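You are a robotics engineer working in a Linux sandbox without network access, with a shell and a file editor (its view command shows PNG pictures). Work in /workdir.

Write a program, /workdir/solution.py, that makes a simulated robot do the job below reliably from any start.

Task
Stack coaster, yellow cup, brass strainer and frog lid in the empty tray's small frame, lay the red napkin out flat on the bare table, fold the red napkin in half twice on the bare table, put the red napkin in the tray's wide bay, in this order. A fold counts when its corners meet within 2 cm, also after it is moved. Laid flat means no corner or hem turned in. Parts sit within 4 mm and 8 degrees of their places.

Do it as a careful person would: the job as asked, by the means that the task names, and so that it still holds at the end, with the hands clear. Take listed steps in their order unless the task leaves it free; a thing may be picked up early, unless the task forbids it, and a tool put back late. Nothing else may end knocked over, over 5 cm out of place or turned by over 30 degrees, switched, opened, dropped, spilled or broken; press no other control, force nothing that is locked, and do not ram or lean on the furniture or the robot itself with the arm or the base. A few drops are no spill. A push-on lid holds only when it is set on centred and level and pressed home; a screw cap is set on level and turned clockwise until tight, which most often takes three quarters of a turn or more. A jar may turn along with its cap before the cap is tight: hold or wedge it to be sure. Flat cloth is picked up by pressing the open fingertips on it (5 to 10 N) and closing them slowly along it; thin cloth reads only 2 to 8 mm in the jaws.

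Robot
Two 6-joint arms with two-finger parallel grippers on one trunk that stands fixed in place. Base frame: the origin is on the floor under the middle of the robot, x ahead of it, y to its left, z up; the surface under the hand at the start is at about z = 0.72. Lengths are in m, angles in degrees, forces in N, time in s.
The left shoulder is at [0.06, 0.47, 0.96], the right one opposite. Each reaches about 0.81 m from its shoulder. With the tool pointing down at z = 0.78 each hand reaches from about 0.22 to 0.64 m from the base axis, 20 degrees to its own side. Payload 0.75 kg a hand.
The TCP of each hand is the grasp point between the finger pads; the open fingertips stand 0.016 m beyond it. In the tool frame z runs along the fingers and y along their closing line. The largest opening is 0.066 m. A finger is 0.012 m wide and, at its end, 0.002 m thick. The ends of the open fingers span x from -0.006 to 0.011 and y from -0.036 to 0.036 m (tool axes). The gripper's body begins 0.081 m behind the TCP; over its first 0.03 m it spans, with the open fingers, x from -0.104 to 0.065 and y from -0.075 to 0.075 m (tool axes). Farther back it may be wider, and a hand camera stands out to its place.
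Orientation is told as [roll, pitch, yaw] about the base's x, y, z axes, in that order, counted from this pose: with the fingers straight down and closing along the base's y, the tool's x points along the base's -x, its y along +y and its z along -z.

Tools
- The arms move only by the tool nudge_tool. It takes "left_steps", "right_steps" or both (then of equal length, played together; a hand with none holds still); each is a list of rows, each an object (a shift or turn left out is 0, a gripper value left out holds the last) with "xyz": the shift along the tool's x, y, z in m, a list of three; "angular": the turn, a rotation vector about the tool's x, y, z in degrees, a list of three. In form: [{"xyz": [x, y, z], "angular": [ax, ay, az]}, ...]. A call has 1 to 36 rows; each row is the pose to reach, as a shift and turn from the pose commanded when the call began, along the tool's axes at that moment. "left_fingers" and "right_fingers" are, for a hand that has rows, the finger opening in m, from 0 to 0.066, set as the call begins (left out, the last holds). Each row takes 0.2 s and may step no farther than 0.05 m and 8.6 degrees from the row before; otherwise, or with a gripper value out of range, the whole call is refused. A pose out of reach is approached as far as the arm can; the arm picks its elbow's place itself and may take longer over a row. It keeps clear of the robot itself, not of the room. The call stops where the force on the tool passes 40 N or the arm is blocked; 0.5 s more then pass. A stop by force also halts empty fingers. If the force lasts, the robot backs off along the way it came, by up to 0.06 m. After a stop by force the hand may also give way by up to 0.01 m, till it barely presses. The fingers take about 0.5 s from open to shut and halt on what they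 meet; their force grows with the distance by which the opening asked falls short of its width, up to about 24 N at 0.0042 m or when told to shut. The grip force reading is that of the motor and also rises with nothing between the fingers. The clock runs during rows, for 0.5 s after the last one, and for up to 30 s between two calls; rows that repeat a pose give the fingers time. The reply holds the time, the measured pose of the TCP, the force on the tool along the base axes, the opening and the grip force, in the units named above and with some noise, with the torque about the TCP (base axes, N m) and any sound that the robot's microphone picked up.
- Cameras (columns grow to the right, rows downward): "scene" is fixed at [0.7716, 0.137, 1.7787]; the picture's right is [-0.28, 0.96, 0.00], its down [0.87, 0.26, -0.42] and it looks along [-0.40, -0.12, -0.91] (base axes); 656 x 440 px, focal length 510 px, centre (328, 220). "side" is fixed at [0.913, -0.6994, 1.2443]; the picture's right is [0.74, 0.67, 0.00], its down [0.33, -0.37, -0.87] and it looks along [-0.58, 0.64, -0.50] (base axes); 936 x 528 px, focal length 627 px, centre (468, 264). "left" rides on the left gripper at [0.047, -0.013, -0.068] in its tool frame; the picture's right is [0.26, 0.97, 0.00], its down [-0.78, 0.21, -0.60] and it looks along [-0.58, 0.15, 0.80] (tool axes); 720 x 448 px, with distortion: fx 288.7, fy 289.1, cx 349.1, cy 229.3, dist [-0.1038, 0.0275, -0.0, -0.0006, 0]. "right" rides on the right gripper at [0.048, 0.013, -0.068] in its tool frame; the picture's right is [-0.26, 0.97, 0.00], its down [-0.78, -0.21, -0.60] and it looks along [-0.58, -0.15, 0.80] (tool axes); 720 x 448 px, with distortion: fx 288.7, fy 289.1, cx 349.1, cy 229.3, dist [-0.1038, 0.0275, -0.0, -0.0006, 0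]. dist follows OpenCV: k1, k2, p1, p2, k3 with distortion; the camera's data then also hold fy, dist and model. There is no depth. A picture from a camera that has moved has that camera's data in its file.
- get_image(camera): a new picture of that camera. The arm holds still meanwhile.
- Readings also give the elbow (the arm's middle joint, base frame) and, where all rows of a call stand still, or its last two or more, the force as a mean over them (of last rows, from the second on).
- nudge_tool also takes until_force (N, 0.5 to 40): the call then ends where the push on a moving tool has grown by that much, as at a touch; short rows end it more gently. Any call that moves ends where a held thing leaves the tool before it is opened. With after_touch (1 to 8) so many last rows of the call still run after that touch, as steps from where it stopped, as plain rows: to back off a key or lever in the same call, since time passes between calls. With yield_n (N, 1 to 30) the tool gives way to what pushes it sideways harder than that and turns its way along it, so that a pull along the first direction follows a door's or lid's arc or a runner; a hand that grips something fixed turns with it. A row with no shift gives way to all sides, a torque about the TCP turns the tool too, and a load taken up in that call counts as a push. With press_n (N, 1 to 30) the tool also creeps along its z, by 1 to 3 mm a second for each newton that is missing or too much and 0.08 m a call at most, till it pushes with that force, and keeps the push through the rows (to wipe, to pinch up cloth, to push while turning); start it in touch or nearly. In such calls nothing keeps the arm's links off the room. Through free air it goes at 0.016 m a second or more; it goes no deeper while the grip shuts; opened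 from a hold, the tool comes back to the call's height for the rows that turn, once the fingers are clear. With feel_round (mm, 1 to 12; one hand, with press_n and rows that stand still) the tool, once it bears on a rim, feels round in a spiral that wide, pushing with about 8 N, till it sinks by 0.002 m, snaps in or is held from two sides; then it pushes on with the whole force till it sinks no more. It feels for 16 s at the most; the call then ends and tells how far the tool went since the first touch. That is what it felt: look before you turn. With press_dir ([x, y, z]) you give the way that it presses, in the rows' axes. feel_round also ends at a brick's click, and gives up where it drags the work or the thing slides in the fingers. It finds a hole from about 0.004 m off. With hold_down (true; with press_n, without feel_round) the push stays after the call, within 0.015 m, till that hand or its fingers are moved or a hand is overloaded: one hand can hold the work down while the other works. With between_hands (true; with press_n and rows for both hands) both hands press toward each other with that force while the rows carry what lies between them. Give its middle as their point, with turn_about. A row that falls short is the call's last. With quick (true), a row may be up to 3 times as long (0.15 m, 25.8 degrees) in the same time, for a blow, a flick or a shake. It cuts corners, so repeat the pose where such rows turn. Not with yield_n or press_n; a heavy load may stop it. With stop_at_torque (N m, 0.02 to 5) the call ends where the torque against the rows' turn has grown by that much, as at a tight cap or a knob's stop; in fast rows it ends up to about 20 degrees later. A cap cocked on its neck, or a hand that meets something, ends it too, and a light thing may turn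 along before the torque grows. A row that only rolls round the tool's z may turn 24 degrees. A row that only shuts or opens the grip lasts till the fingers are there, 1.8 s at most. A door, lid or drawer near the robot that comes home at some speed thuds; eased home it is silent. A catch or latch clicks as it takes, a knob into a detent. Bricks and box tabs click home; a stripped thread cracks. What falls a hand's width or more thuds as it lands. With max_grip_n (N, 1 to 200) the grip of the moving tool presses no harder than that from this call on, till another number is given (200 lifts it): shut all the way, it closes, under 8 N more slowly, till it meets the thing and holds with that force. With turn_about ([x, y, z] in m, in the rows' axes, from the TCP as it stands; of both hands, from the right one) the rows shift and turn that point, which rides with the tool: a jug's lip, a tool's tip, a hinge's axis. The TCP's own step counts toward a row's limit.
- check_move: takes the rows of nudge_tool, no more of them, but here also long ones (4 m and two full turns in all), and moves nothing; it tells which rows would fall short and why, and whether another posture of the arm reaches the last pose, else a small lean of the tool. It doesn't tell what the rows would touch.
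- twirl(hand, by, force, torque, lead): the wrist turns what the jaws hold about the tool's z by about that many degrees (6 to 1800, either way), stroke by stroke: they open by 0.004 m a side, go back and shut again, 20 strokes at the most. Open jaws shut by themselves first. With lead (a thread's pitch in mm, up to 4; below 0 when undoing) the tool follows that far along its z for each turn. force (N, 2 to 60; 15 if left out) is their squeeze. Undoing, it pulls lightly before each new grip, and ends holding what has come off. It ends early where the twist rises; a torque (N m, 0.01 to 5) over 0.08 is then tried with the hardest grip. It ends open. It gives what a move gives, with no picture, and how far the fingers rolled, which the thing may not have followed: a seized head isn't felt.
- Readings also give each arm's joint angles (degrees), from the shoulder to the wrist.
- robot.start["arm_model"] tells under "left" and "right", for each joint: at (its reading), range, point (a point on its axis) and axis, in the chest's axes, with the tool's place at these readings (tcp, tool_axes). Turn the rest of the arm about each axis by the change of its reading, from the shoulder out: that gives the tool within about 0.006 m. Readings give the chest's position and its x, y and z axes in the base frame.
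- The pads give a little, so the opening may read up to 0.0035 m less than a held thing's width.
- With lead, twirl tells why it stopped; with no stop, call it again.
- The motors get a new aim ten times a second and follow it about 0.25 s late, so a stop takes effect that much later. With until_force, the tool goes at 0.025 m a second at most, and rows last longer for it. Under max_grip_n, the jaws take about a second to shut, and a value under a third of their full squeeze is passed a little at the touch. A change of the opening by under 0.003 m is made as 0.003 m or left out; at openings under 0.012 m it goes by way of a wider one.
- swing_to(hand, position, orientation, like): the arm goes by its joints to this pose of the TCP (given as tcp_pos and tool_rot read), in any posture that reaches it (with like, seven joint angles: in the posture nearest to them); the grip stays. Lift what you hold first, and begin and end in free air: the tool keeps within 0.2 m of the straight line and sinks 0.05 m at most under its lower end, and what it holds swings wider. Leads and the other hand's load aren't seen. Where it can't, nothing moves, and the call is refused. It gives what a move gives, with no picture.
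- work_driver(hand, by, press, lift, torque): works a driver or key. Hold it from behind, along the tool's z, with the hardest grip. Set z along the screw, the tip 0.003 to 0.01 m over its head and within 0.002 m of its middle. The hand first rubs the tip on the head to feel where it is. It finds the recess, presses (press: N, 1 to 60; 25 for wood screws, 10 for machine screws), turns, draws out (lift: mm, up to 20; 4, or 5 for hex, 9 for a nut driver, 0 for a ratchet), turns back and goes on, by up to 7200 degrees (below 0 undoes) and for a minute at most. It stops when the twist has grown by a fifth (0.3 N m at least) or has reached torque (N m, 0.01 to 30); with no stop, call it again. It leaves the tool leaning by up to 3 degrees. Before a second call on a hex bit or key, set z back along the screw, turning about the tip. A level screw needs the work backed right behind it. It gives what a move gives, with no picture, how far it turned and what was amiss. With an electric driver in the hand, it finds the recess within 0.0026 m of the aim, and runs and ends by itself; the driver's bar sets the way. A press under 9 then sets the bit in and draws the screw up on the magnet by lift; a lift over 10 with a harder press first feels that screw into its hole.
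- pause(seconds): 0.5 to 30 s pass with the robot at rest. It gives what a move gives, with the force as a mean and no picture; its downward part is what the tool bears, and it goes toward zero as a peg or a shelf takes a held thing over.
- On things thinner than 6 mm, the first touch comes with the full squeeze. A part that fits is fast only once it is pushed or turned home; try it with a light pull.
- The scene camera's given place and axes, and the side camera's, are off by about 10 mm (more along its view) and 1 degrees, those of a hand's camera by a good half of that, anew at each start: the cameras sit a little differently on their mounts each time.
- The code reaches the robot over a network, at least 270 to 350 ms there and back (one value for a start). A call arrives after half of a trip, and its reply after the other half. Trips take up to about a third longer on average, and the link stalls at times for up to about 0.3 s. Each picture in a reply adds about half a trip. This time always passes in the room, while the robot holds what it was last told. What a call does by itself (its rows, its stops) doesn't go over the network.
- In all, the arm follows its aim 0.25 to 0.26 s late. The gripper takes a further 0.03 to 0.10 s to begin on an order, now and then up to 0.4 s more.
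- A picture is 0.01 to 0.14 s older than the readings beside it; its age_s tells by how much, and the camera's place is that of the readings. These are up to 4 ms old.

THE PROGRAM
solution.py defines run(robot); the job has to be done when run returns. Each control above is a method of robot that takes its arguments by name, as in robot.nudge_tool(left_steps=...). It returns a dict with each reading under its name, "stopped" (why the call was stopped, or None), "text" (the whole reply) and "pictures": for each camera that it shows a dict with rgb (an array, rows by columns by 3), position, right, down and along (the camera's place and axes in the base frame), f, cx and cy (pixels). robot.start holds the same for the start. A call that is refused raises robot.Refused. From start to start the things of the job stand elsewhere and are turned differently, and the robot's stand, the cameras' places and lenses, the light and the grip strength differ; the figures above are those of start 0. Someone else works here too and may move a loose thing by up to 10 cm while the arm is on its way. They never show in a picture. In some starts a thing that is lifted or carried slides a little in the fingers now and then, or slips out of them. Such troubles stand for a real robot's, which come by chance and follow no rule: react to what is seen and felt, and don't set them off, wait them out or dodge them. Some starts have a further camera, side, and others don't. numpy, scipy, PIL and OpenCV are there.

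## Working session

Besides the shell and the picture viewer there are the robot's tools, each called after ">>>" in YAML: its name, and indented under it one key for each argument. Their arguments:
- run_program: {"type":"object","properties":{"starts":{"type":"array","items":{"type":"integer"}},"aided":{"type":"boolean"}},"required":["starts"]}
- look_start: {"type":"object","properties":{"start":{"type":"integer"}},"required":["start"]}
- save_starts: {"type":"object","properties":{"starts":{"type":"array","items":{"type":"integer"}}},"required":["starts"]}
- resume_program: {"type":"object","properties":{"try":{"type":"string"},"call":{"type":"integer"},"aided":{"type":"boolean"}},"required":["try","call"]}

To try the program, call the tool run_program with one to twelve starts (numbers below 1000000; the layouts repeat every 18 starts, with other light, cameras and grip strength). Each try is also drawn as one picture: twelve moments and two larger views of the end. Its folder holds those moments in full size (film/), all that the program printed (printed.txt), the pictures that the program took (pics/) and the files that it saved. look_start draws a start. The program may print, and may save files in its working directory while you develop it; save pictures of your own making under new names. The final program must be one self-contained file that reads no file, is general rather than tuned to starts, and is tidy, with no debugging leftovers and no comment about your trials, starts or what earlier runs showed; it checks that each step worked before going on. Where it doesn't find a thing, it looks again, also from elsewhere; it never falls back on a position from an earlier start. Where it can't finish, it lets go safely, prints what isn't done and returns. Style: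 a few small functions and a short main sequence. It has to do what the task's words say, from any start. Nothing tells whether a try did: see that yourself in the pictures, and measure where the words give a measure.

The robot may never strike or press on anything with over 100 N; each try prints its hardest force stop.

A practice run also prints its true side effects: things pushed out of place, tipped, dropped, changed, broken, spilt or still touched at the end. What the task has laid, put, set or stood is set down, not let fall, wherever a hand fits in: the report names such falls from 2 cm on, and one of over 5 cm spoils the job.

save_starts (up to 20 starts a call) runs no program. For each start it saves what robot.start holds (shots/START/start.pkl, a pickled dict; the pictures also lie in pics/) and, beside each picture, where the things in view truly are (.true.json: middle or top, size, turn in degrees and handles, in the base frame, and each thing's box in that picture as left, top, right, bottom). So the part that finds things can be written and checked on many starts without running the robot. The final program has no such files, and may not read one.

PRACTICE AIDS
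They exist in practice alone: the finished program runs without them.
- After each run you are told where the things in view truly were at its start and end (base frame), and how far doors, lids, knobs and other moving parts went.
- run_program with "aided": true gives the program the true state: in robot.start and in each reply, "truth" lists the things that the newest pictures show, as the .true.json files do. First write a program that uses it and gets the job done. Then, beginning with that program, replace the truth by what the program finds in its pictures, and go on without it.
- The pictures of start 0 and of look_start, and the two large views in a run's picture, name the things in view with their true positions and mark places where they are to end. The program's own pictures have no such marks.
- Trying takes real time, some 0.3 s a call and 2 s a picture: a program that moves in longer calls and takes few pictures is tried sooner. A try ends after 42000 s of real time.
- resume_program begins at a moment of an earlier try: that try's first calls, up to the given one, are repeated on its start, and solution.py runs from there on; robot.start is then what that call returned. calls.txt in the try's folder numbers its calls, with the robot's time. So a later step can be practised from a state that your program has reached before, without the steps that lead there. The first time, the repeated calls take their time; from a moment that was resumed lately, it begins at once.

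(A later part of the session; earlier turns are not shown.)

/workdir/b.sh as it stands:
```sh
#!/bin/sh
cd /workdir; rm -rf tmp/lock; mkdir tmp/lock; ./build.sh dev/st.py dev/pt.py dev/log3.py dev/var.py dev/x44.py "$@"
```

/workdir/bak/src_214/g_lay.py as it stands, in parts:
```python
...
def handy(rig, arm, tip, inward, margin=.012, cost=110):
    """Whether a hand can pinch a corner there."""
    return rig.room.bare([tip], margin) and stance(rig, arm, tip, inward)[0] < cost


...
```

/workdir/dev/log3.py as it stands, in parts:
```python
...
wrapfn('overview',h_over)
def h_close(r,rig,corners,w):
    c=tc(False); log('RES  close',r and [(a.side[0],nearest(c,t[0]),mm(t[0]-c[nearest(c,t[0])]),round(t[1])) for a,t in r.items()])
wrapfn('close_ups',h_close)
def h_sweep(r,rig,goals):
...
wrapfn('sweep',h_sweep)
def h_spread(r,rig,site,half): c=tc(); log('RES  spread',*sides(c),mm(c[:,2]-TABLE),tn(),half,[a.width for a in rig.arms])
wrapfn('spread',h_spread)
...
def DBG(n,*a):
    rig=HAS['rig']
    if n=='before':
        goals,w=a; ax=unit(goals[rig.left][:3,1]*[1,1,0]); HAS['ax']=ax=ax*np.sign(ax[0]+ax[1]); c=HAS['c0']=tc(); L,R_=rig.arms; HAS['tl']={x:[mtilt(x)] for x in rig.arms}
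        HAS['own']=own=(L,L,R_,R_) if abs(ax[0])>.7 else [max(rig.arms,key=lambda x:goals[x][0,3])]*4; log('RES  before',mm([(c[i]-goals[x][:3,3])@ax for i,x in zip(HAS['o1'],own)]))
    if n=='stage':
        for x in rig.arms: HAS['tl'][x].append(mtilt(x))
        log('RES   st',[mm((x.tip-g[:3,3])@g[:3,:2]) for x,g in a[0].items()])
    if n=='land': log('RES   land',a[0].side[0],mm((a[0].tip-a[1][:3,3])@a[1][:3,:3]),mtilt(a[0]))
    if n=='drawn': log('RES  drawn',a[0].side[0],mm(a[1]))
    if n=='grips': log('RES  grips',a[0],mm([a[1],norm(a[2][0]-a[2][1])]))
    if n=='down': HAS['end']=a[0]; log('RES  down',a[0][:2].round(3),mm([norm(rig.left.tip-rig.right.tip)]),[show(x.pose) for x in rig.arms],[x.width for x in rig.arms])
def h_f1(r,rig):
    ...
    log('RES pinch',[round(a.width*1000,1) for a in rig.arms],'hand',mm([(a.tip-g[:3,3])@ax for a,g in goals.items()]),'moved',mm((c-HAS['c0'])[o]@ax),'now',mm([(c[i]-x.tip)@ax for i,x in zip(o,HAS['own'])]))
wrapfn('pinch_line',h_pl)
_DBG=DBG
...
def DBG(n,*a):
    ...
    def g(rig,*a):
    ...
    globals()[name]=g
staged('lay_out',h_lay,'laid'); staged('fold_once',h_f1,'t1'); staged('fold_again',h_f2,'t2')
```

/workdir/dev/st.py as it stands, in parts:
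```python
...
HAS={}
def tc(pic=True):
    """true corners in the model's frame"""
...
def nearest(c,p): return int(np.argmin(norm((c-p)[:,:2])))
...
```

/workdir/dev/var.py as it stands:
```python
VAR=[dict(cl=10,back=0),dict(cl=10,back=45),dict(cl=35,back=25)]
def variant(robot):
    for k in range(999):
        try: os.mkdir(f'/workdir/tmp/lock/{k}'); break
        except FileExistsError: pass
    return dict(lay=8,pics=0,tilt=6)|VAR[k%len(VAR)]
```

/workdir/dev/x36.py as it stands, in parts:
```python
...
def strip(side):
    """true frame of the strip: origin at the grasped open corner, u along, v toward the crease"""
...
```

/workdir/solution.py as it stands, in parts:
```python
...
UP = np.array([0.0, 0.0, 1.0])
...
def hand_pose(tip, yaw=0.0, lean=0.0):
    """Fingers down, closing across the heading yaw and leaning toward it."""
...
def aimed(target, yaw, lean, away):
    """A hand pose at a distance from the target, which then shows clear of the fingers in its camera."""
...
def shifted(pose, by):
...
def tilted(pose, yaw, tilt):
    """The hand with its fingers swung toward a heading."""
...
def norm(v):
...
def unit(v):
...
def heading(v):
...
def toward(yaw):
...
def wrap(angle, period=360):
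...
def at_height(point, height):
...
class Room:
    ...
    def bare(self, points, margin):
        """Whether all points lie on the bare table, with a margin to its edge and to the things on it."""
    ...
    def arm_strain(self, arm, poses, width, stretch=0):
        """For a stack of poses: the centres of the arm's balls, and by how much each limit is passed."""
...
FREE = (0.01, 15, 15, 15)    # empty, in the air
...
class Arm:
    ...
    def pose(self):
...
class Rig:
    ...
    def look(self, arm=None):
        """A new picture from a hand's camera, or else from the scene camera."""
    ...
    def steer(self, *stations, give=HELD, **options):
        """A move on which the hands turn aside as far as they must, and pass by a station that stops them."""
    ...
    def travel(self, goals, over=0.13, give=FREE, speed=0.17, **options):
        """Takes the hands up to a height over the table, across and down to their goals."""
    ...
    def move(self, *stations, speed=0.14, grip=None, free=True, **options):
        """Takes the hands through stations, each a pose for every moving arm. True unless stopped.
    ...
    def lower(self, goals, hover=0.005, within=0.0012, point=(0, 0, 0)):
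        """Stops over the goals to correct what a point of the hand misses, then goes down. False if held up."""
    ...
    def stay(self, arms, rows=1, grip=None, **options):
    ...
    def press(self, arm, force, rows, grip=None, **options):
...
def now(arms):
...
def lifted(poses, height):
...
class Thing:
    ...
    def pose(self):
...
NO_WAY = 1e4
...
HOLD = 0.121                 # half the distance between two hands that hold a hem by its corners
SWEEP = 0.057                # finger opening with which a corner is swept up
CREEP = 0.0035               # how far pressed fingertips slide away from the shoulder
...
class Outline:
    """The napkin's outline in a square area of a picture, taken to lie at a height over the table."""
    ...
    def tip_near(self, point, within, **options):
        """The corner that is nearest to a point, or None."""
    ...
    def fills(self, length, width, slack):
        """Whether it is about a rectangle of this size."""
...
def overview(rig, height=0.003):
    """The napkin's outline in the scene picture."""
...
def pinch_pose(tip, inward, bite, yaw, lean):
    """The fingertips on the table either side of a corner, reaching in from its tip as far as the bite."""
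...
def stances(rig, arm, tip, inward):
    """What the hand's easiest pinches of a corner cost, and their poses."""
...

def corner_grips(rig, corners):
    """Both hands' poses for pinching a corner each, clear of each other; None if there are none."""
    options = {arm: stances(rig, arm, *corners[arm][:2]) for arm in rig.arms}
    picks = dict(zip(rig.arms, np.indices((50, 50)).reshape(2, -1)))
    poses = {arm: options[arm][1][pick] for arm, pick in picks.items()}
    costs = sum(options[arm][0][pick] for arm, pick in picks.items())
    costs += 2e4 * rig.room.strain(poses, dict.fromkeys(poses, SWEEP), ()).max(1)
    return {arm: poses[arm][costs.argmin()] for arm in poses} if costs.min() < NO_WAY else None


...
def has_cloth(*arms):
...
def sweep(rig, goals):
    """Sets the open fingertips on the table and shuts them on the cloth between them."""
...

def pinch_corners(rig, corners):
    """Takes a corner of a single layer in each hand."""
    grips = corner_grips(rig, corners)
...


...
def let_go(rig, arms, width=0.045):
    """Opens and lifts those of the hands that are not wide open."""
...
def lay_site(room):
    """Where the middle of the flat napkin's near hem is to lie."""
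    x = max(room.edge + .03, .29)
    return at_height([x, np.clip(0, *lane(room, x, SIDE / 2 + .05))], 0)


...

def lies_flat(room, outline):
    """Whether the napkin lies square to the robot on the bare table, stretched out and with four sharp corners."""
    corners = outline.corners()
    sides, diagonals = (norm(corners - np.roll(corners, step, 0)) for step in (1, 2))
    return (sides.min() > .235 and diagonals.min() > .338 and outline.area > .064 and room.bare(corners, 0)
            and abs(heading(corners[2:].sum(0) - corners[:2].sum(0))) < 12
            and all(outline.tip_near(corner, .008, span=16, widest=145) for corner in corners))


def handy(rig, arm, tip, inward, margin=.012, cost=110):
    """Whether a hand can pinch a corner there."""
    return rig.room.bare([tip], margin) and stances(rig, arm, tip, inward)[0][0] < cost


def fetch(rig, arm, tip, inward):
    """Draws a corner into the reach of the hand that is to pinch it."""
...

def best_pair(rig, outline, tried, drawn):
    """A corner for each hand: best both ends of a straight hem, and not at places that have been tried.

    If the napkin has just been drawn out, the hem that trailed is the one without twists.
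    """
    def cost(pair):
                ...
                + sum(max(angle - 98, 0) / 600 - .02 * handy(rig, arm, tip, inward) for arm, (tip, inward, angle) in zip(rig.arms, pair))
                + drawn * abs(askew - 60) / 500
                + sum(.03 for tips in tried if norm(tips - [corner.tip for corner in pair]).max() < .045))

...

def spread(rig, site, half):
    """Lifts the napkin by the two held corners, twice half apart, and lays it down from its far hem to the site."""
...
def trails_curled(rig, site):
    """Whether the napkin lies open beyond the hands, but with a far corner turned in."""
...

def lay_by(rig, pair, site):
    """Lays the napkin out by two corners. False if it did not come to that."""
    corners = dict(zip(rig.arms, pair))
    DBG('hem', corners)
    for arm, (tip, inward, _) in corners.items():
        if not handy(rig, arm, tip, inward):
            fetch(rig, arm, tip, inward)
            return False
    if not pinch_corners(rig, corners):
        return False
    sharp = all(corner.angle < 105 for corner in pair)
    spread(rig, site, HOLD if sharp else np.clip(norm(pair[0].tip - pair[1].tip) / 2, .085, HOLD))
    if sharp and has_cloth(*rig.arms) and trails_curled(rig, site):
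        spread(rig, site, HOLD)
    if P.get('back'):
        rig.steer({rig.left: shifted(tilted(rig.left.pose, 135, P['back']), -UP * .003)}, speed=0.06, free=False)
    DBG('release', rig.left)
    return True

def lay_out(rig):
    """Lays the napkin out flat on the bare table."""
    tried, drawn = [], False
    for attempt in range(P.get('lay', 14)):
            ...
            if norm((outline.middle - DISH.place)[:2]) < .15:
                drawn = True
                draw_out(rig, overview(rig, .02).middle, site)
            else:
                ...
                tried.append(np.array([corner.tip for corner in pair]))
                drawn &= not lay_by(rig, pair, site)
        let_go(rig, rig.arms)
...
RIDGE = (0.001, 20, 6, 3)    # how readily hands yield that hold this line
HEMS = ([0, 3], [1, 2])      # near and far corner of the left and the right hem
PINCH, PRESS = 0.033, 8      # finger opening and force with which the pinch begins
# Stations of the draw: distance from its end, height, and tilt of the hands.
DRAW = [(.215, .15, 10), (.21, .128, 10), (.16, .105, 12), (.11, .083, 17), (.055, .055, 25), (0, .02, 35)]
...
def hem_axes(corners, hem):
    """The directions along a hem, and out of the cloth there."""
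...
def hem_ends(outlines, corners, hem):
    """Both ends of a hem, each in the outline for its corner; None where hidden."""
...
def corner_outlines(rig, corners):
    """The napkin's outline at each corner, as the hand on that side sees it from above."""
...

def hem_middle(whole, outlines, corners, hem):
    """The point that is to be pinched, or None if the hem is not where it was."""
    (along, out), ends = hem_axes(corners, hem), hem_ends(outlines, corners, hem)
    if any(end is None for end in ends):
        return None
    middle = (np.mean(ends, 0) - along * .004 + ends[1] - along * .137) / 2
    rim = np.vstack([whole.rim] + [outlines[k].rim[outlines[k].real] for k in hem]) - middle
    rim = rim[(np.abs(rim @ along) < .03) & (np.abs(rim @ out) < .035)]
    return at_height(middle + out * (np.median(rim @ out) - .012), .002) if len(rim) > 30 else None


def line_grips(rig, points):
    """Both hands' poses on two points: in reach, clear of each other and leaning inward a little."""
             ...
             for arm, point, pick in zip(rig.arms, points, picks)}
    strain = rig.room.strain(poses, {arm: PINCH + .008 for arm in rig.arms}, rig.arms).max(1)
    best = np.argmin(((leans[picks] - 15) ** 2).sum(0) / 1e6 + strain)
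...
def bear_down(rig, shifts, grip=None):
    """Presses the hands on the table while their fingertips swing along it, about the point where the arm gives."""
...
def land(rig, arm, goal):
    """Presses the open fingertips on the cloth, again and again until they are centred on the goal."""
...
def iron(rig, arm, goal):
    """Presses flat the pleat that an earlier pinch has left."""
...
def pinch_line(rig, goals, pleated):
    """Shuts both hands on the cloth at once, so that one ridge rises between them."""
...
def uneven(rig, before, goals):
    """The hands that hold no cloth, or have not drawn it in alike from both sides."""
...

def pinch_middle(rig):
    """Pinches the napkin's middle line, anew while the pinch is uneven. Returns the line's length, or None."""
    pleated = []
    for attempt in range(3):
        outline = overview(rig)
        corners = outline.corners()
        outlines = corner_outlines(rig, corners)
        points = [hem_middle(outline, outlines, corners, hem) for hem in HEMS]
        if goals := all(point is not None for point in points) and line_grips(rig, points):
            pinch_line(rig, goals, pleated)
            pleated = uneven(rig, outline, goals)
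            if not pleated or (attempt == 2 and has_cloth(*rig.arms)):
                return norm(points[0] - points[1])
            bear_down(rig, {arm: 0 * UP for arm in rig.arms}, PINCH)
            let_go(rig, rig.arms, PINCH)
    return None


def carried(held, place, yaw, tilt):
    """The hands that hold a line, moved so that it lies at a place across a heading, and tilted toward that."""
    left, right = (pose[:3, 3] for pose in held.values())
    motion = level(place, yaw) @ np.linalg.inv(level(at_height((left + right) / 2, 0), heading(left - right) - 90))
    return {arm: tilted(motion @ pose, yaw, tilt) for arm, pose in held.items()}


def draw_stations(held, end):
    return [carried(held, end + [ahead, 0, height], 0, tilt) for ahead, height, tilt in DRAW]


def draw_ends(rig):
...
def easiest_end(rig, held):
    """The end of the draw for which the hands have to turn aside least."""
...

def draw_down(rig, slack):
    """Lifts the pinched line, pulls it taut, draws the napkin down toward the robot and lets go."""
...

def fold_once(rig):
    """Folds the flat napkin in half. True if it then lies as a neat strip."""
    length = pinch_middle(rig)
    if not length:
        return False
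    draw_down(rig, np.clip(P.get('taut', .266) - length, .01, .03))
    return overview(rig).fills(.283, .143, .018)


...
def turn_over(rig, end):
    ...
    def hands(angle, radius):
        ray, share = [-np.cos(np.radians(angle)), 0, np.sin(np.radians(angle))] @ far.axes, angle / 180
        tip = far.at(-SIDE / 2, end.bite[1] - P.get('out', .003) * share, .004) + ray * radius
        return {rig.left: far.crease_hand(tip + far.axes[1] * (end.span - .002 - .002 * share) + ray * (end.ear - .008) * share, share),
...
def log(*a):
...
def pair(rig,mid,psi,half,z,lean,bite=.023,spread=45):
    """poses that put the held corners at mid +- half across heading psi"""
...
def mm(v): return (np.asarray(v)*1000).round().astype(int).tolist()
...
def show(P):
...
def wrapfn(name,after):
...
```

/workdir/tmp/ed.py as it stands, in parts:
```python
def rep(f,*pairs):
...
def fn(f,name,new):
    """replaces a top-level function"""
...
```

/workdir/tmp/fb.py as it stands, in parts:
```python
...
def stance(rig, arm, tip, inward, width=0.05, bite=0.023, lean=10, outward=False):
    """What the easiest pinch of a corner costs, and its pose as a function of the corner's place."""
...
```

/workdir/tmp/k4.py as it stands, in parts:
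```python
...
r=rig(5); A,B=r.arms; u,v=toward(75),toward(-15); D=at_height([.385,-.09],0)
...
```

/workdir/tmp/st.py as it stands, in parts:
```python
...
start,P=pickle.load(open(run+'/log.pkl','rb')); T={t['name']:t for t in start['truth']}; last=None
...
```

```bash
cd /workdir; cat tmp/ed.py; cd tmp; cat > e1.py <<'E'
from ed import *
fn('f_cloth','stances','''def stance(rig, arm, tip, inward):
    """What the hand's easiest pinch of a corner costs, and its pose."""
    bite, best = (P.get('bl', .025), P.get('cl', 35)) if arm is rig.left else (P.get('br', .017), 10)
    options = np.array(list(product(range(-30, 31, 5), range(-20, 51, 5))))
    poses = np.array([pinch_pose(tip, inward, bite, inward + turn_, lean) for turn_, lean in options])
    over = rig.room.arm_strain(arm, poses, SWEEP)[1].max(1)
    brink = poses[:, 0, 3] - np.abs(poses[:, 0, 1]) * SWEEP / 2 < rig.room.edge
    costs = np.abs(options - [0, best]) @ [2, 1] + 3000 * np.maximum(over + .003, 0) + NO_WAY * (brink | (over > .005))
    return costs.min(), poses[costs.argmin()]
''')
fn('f_cloth','corner_grips','')
fn('f_cloth','close_ups','''def close_up(rig, arm, tip, inward):
    """Looks at a corner with the hand, and returns where its tip truly is; None if it is not there."""
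    yaw = heading(stance(rig, arm, tip, inward)[1][:3, 1]) - 90
    rig.travel({arm: aimed(at_height(tip, 0), yaw, -5, .08)}, over=.1, grip=SWEEP)
    return Outline(rig.look(arm), tip, .07).tip_near(tip, .03, widest=140)
''')
fn('f_cloth','sweep','''def sweep(rig, arm, goal):
    """Sets the open fingertips on the table and shuts them on the cloth between them."""
    aim = {arm: shifted(goal, toward(heading(arm.shoulder - goal[:3, 3])) * CREEP)}
    rig.steer(lifted(aim, .03), give=(0.003, 10, 10, 5), grip=SWEEP, max_grip_n=200)
    rig.lower(aim, hover=.014, within=.002)
    rig.press(arm, 6, 3)
    arm.floor = np.clip(arm.tip[2] - goal[2, 3] + .001, -.005, .002)
    DBG('pressed', arm, goal)
    for force in (6, 4, 3):
        if arm.width > .012:
            rig.press(arm, force, 2, grip=0)
    return has_cloth(arm)
''')
fn('f_cloth','pinch_corners','''def pinch_corner(rig, arm, corner):
    """Takes a corner of a single layer by its tip."""
    found = close_up(rig, arm, corner.tip, corner.inward)
    cost, goal = stance(rig, arm, (found or corner).tip, corner.inward)
    return found and cost < NO_WAY and sweep(rig, arm, goal)
''')
fn('g_lay','lies_flat','''def lies_flat(room, outline):
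    """Whether the napkin lies square to the robot on the bare table, stretched out and with four sharp corners."""
    corners = outline.corners()
    sides, diagonals = (norm(corners - np.roll(corners, step, 0)) for step in (1, 2))
    return (sides.min() > .235 and diagonals.min() > .338 and outline.area > .062
            and room.bare(.92 * corners + .08 * outline.middle, 0)
            and abs(heading(corners[2:].sum(0) - corners[:2].sum(0))) < 12
            and all(outline.tip_near(corner, .012, span=16, widest=145) for corner in corners))
''')
rep('g_lay','stances(rig, arm, tip, inward)[0][0]','stance(rig, arm, tip, inward)[0]',
'def best_pair(rig, outline, tried, drawn):','def best_pair(rig, outline, tried, slant):',
'''    If the napkin has just been drawn out, the hem that trailed is the one without twists.
''','''    The hem that trailed out of the dish is the one without twists. slant tells how it was last left.
''',
'drawn * abs(askew - 60) / 500','abs(askew - slant) / 700',
'''def spread(rig, site, half):''','''def straighten(rig, corner):
    """Pulls the hem straight between the right hand and the other corner, and returns that as it then lies."""
    chord, arm = rig.right.tip - corner.tip, rig.right
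    if norm(chord) > .23:
        return corner
    way = heading(chord) + np.clip(wrap(-90 - heading(chord)), -25, 25)
    yaw = heading(arm.pose[:3, 1]) - 90
    rig.steer(lifted(now([arm]), .04), *[
        {arm: hand_pose(at_height(corner.tip + toward(way) * away, height), yaw + share * wrap(way + 135 - yaw), 10)}
        for away, height, share in ((.205, .1, .6), (.235, .08, 1), (.24, .04, 1))], speed=0.1, free=False)
    return Outline(rig.look(), corner.tip, .12).tip_near(corner.tip, .07, widest=140)


def spread(rig, site, half):''')
fn('g_lay','lay_by','''def lay_by(rig, pair, site):
    """Lays the napkin out by two corners. False if it did not come to that."""
    DBG('hem', dict(zip(rig.arms, pair)))
    for arm, (tip, inward, _) in zip(rig.arms, pair):
        if not handy(rig, arm, tip, inward):
            fetch(rig, arm, tip, inward)
            return False
    other = pinch_corner(rig, rig.right, pair[1]) and straighten(rig, pair[0])
    if not (other and has_cloth(rig.right) and pinch_corner(rig, rig.left, other)):
        return False
    sharp = max(other.angle, pair[1].angle) < 110
    spread(rig, site, HOLD if sharp else np.clip(norm(rig.left.tip - rig.right.tip) / 2, .085, HOLD))
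    if sharp and has_cloth(*rig.arms) and trails_curled(rig, site):
        spread(rig, site, HOLD)
    rig.steer({rig.left: shifted(tilted(rig.left.pose, 135, P.get('back', 25)), -UP * .003)}, speed=0.06, free=False)
    DBG('release', rig.left)
    return True
''')
rep('g_lay','tried, drawn = [], False','tried, slant = [], 0','''                drawn = True
''','''                slant = 60
''','best_pair(rig, outline, tried, drawn)','best_pair(rig, outline, tried, slant)',"drawn &= not lay_by(rig, pair, site)","slant *= not lay_by(rig, pair, site)",'room.edge + .03, .29','room.edge + .035, .29')

rep('h_fold','PINCH, PRESS = 0.033, 8      # finger opening and force with which the pinch begins','PRESS = 8                    # force with which the pinch begins')
fn('h_fold','hem_middle','''def hem_middle(whole, outlines, corners, hem):
    """The point that is to be pinched and the length of the hem beyond it; None if the hem is not where it was."""
    (along, out), ends = hem_axes(corners, hem), hem_ends(outlines, corners, hem)
    if any(end is None for end in ends):
        return None
    middle = (np.mean(ends, 0) - along * .002 + ends[1] - along * .136) / 2
    rim = np.vstack([whole.rim] + [outlines[k].rim[outlines[k].real] for k in hem]) - middle
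    rim = rim[(np.abs(rim @ along) < .03) & (np.abs(rim @ out) < .035)]
    if len(rim) < 30:
        return None
    return at_height(middle + out * (np.median(rim @ out) - .012), .002), (ends[1] - middle) @ along
''')
rep('h_fold','def line_grips(rig, points):','def line_grips(rig, points, width):','{arm: PINCH + .008 for arm in rig.arms}','dict.fromkeys(poses, width + .008)')
fn('h_fold','iron','''def iron(rig, arm, goal, width):
    """Presses flat the pleat that an earlier pinch has left, and opens to a width."""
    for grip in (.026, .004):
        rig.move(lifted({arm: goal}, .025), grip=grip)
        rig.move({arm: goal}, speed=0.04, free=False)
        rig.press(arm, 10, 3)
        rig.move(lifted({arm: goal}, .04))
    rig.move(lifted({arm: goal}, .04), grip=width)
''')
fn('h_fold','pinch_line','''def pinch_line(rig, goals, width, pleated):
    """Shuts both hands on the cloth at once, so that one ridge rises between them."""
    rig.travel(lifted(goals, .04), over=.06, give=RIDGE, grip=width, max_grip_n=200)
    for arm in pleated:
        iron(rig, arm, goals[arm], width)
    DBG('before', goals, width)
    for arm in sorted(goals, key=lambda arm: goals[arm][0, 3]):
        land(rig, arm, goals[arm])
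    DBG('stage', goals, width)
    for grip in (.75 * width, .5 * width):
        bear_down(rig, {arm: (goals[arm][:3, 3] - arm.tip) * .8 for arm in goals}, grip)
        DBG('stage', goals, width)
    rig.stay(rig.arms, grip=0)
''')
fn('h_fold','uneven','''def uneven(rig, before, goals, lengths):
    """The hands that have pinched beside the middle, as the far corners tell by how far they were drawn in."""
    corners, view, arms = before.corners(), rig.look(), []
    for arm, hem, length in zip(rig.arms, HEMS, lengths):
        along = hem_axes(corners, hem)[0]
        old, new = (hem_ends([outline] * 4, corners, hem)[1] for outline in (before, Outline(view, corners[hem[1]], .07)))
        if has_cloth(arm) and old is not None and new is not None:
            drawn = (old - new + arm.tip - goals[arm][:3, 3]) @ along - .002
            DBG('drawn', arm, [length, drawn, length - drawn])
            if (length - drawn > .129 and drawn < .007) or (length - drawn < .118 and drawn > .018):
                arms.append(arm)
    return arms
''')
fn('h_fold','pinch_middle','''def pinch_middle(rig):
    """Pinches the napkin's middle line, anew while the pinch is uneven or slips, and pulls it taut.

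    Returns the poses of the hands as if they held it so on the table, or None.
    """
    pleated = []
    for width in (.033, .036, .039, .042):
        outline = overview(rig)
        corners = outline.corners()
        outlines = corner_outlines(rig, corners)
        middles = [hem_middle(outline, outlines, corners, hem) for hem in HEMS]
        if not all(middles):
            continue
        points, lengths = zip(*middles)
        if goals := line_grips(rig, points, width):
            pinch_line(rig, goals, width, pleated)
            pleated = uneven(rig, outline, goals, lengths)
            if has_cloth(*rig.arms) and (not pleated or width > .038):
                line = points[0] - points[1]
                pull = unit(line) * np.clip(P.get('taut', .266) - norm(line), .01, .03) / 2
                held = {arm: shifted(arm.pose, pull * side) for arm, side in zip(rig.arms, (1, -1))}
                rig.steer(lifted(now(rig.arms), .015), lifted(held, .03), give=RIDGE, speed=0.06)
                if has_cloth(*rig.arms):
                    return held
                rig.steer(lifted(goals, .002), give=RIDGE, speed=0.05, free=False)
            bear_down(rig, {arm: 0 * UP for arm in rig.arms}, width)
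            let_go(rig, rig.arms, width)
    return None
''')
fn('h_fold','draw_down','''def draw_down(rig, held):
    """Lifts the pinched line, draws the napkin down toward the robot and lets go."""
    line = rig.left.tip - rig.right.tip
    (ahead, height, tilt), yaw, end = DRAW[0], wrap(heading(line) - 90), easiest_end(rig, held)
    first, last = at_height(rig.right.tip + line / 2, height), end + [ahead, 0, height]
    rig.steer(lifted(held, height - .005), give=RIDGE, speed=0.08)
    rig.steer(*[carried(held, first + (last - first) * share ** 2, yaw * (1 - share), tilt * share)
                for share in (.25, .5, .75, 1)], give=RIDGE, speed=0.1)
    DBG('hang')
    rig.steer(*draw_stations(held, end)[1:], give=RIDGE, speed=0.06)
    DBG('down', end)
    rig.stay(rig.arms, grip=.025)
    rig.steer({arm: shifted(arm.pose, [-.012, 0, .03]) for arm in rig.arms}, speed=0.05)
    rig.steer(lifted(now(rig.arms), .05), give=FREE)
''')
fn('h_fold','fold_once','''def fold_once(rig):
    """Folds the flat napkin in half. True if it then lies as a neat strip."""
    held = pinch_middle(rig)
    if not held:
        return False
    draw_down(rig, held)
    return overview(rig).fills(.283, .143, .018)
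''')
rep('h_turn',"P.get('out', .003)","P.get('out', .006)")
E
python3 e1.py; cd ..; python3 - <<'E'
s=open('dev/log3.py').read()
a=s.index('def h_close'); b=s.index('def h_spread')
s=s[:a]+'''def h_close(r,rig,a,tip,inward):
    c=tc(False); log('RES  close',a.side[0],r and (nearest(c,r[0]),mm(r[0]-c[nearest(c,r[0])]),round(inward),round(r[1]),round(r[2])))
wrapfn('close_up',h_close)
def h_sweep(r,rig,a,g):
    c=tc(); log('RES  sweep',r,a.side[0],a.width,show(g),mm(a.tip-g[:3,3]),[mm((p-a.tip)@a.pose[:3,:3]) for p in c if norm(p-a.tip)<.05])
wrapfn('sweep',h_sweep)
def h_str(r,rig,k): c=tc(); log('RES  straight',r and (mm(r[0]-k[0])[:2],round(k[1]),round(r[1]),round(r[2])),mm([norm(c[1]-c[2])]),rig.right.width)
wrapfn('straighten',h_str)
'''+s[b:]
s=s.replace("log('RES  down',a[0][:2].round(3),","c=tc()[HAS['o1']]; log('RES  down',a[0][:2].round(3),mm((c[1::2]-c[::2])[:,:2]),")
open('dev/log3.py','w').write(s)
E
sed -i '1s/.*/VAR=[dict(br=.015),dict(br=.018)]/' dev/var.py; ./b.sh; python3 -m pyflakes solution.py 2>/dev/null | head; grep -n 'PINCH\|stances\|corner_grips' solution.py; python3 -c "import ast;ast.parse(open('solution.py').read())"; cat dev/st.py | head -60
```

```text
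def rep(f,*pairs):
    f='/workdir/'+(f if '/' in f else 'src/'+f+'.py'); s=open(f).read()
    for a,b in zip(pairs[::2],pairs[1::2]):
        assert s.count(a)==1,(f,s.count(a),a)
        s=s.replace(a,b)
    open(f,'w').write(s)
def fn(f,name,new):
    """replaces a top-level function"""
    import re
    f='/workdir/'+(f if '/' in f else 'src/'+f+'.py'); s=open(f).read(); m=re.search(rf'^def {name}\(.*?(?=\n\n\n|\n*\Z)',s,re.S|re.M); assert m,name
    open(f,'w').write(s[:m.start()]+new.strip('\n')+s[m.end():] if new else s[:m.start()]+s[m.end():].lstrip('\n'))
2233 solution.py
# ---- states and cloth logging
def skey(r): return f"/workdir/states/{r['t']:.1f}_{r['left_joint angles'][0]:.0f}_{r['right_joint angles'][1]:.0f}.pkl"
def save(rig,tag,**extra):
    R=SPY[0]; rig.send({a:[{"xyz":[0,0,0]}] for a in rig.arms},None,{}); M=(*rig.arms,rig.stand)
    pickle.dump(dict(err=[a.error for a in M],poses=[th.pose for th in THINGS],boxes=rig.room.boxes,edge=rig.room.edge,woods=[a.wood for a in M],model=R.start['arm_model'],n=R.n,tag=tag,extra=extra,floor=[a.floor for a in rig.arms],play=[a.play for a in rig.arms],sent=[a.sent for a in rig.arms]),open(skey(R.last),'wb'))
    log('RES state',tag,R.n)
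def begin(robot,force=None):
    R=Spy(robot); SPY.append(R)
    if R.start['t']<1: return R,Rig(R),None,{}
    import glob
    key=lambda f:np.array([float(x) for x in f.split('/')[-1][:-4].split('_')])
    fs=sorted(glob.glob('/workdir/states/*.pkl'),key=lambda f:np.abs(key(f)-key(skey(R.start))).sum())
    if force: fs=glob.glob(f'/workdir/states/{force}*.pkl')
    log('state file',fs[0],skey(R.start))
    S=pickle.load(open(fs[0],'rb')); R.start=dict(R.start); R.start['arm_model']=S['model']; rig=Rig(R); R.n=S['n']
    for a,e,w in zip((*rig.arms,rig.stand),S['err'],S['woods']): a.error,a.wood=e,w
    for th,p in zip(THINGS,S['poses']): th.put(p)
    for a,p,s in zip(rig.arms,S.get('play',[]),S.get('sent',[])):
        if not force: a.play,a.sent=p,s
    for a,f in zip(rig.arms,S.get('floor',[])): a.floor=f
    rig.room.boxes,rig.room.edge=S['boxes'],S['edge']
    return R,rig,S['tag'],S['extra']
HAS={}
def tc(pic=True):
    """true corners in the model's frame"""
    R=SPY[0]
    if pic:
        if HAS.get('side',True):
            try: R.get_image(camera='side')
            except Exception: HAS['side']=False; R.n-=0
        if not HAS.get('side',True): R.get_image(camera='scene')
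    if 'red napkin' not in R.T: return np.zeros((4,3))
    g=(TRAY.place-tfoot(TRAY))*[1,1,0]
    return np.array(R.T['red napkin']['own_corners'])+np.nan_to_num(g)
def tn(): t=SPY[0].T.get('red napkin',{}); return t.get('lies_open'),t.get('top_z')
def sloc(st,v): v=np.asarray(v); return mm([v@st.along,v@st.across,v[2]])
def nearest(c,p): return int(np.argmin(norm((c-p)[:,:2])))
def wide(c): return int(max(norm(a-b) for a in c for b in c)*1000)
TOPS=[]
def top(view,mid,h=.003,r=.16):
    x,y=np.meshgrid(np.arange(r,-r,-r/150),np.arange(r,-r,-r/150),indexing='ij'); pts=np.dstack([x+mid[0],y+mid[1],0*x+TABLE+h])
    im=sample(view.rgb,view.project(pts)).copy(); TOPS.append(im); cv2.imwrite(f'top{len(TOPS):02d}.png',im[...,::-1])
```

```bash
cd /workdir; cp -r src bak/src_217
```

```text
(no output)
```

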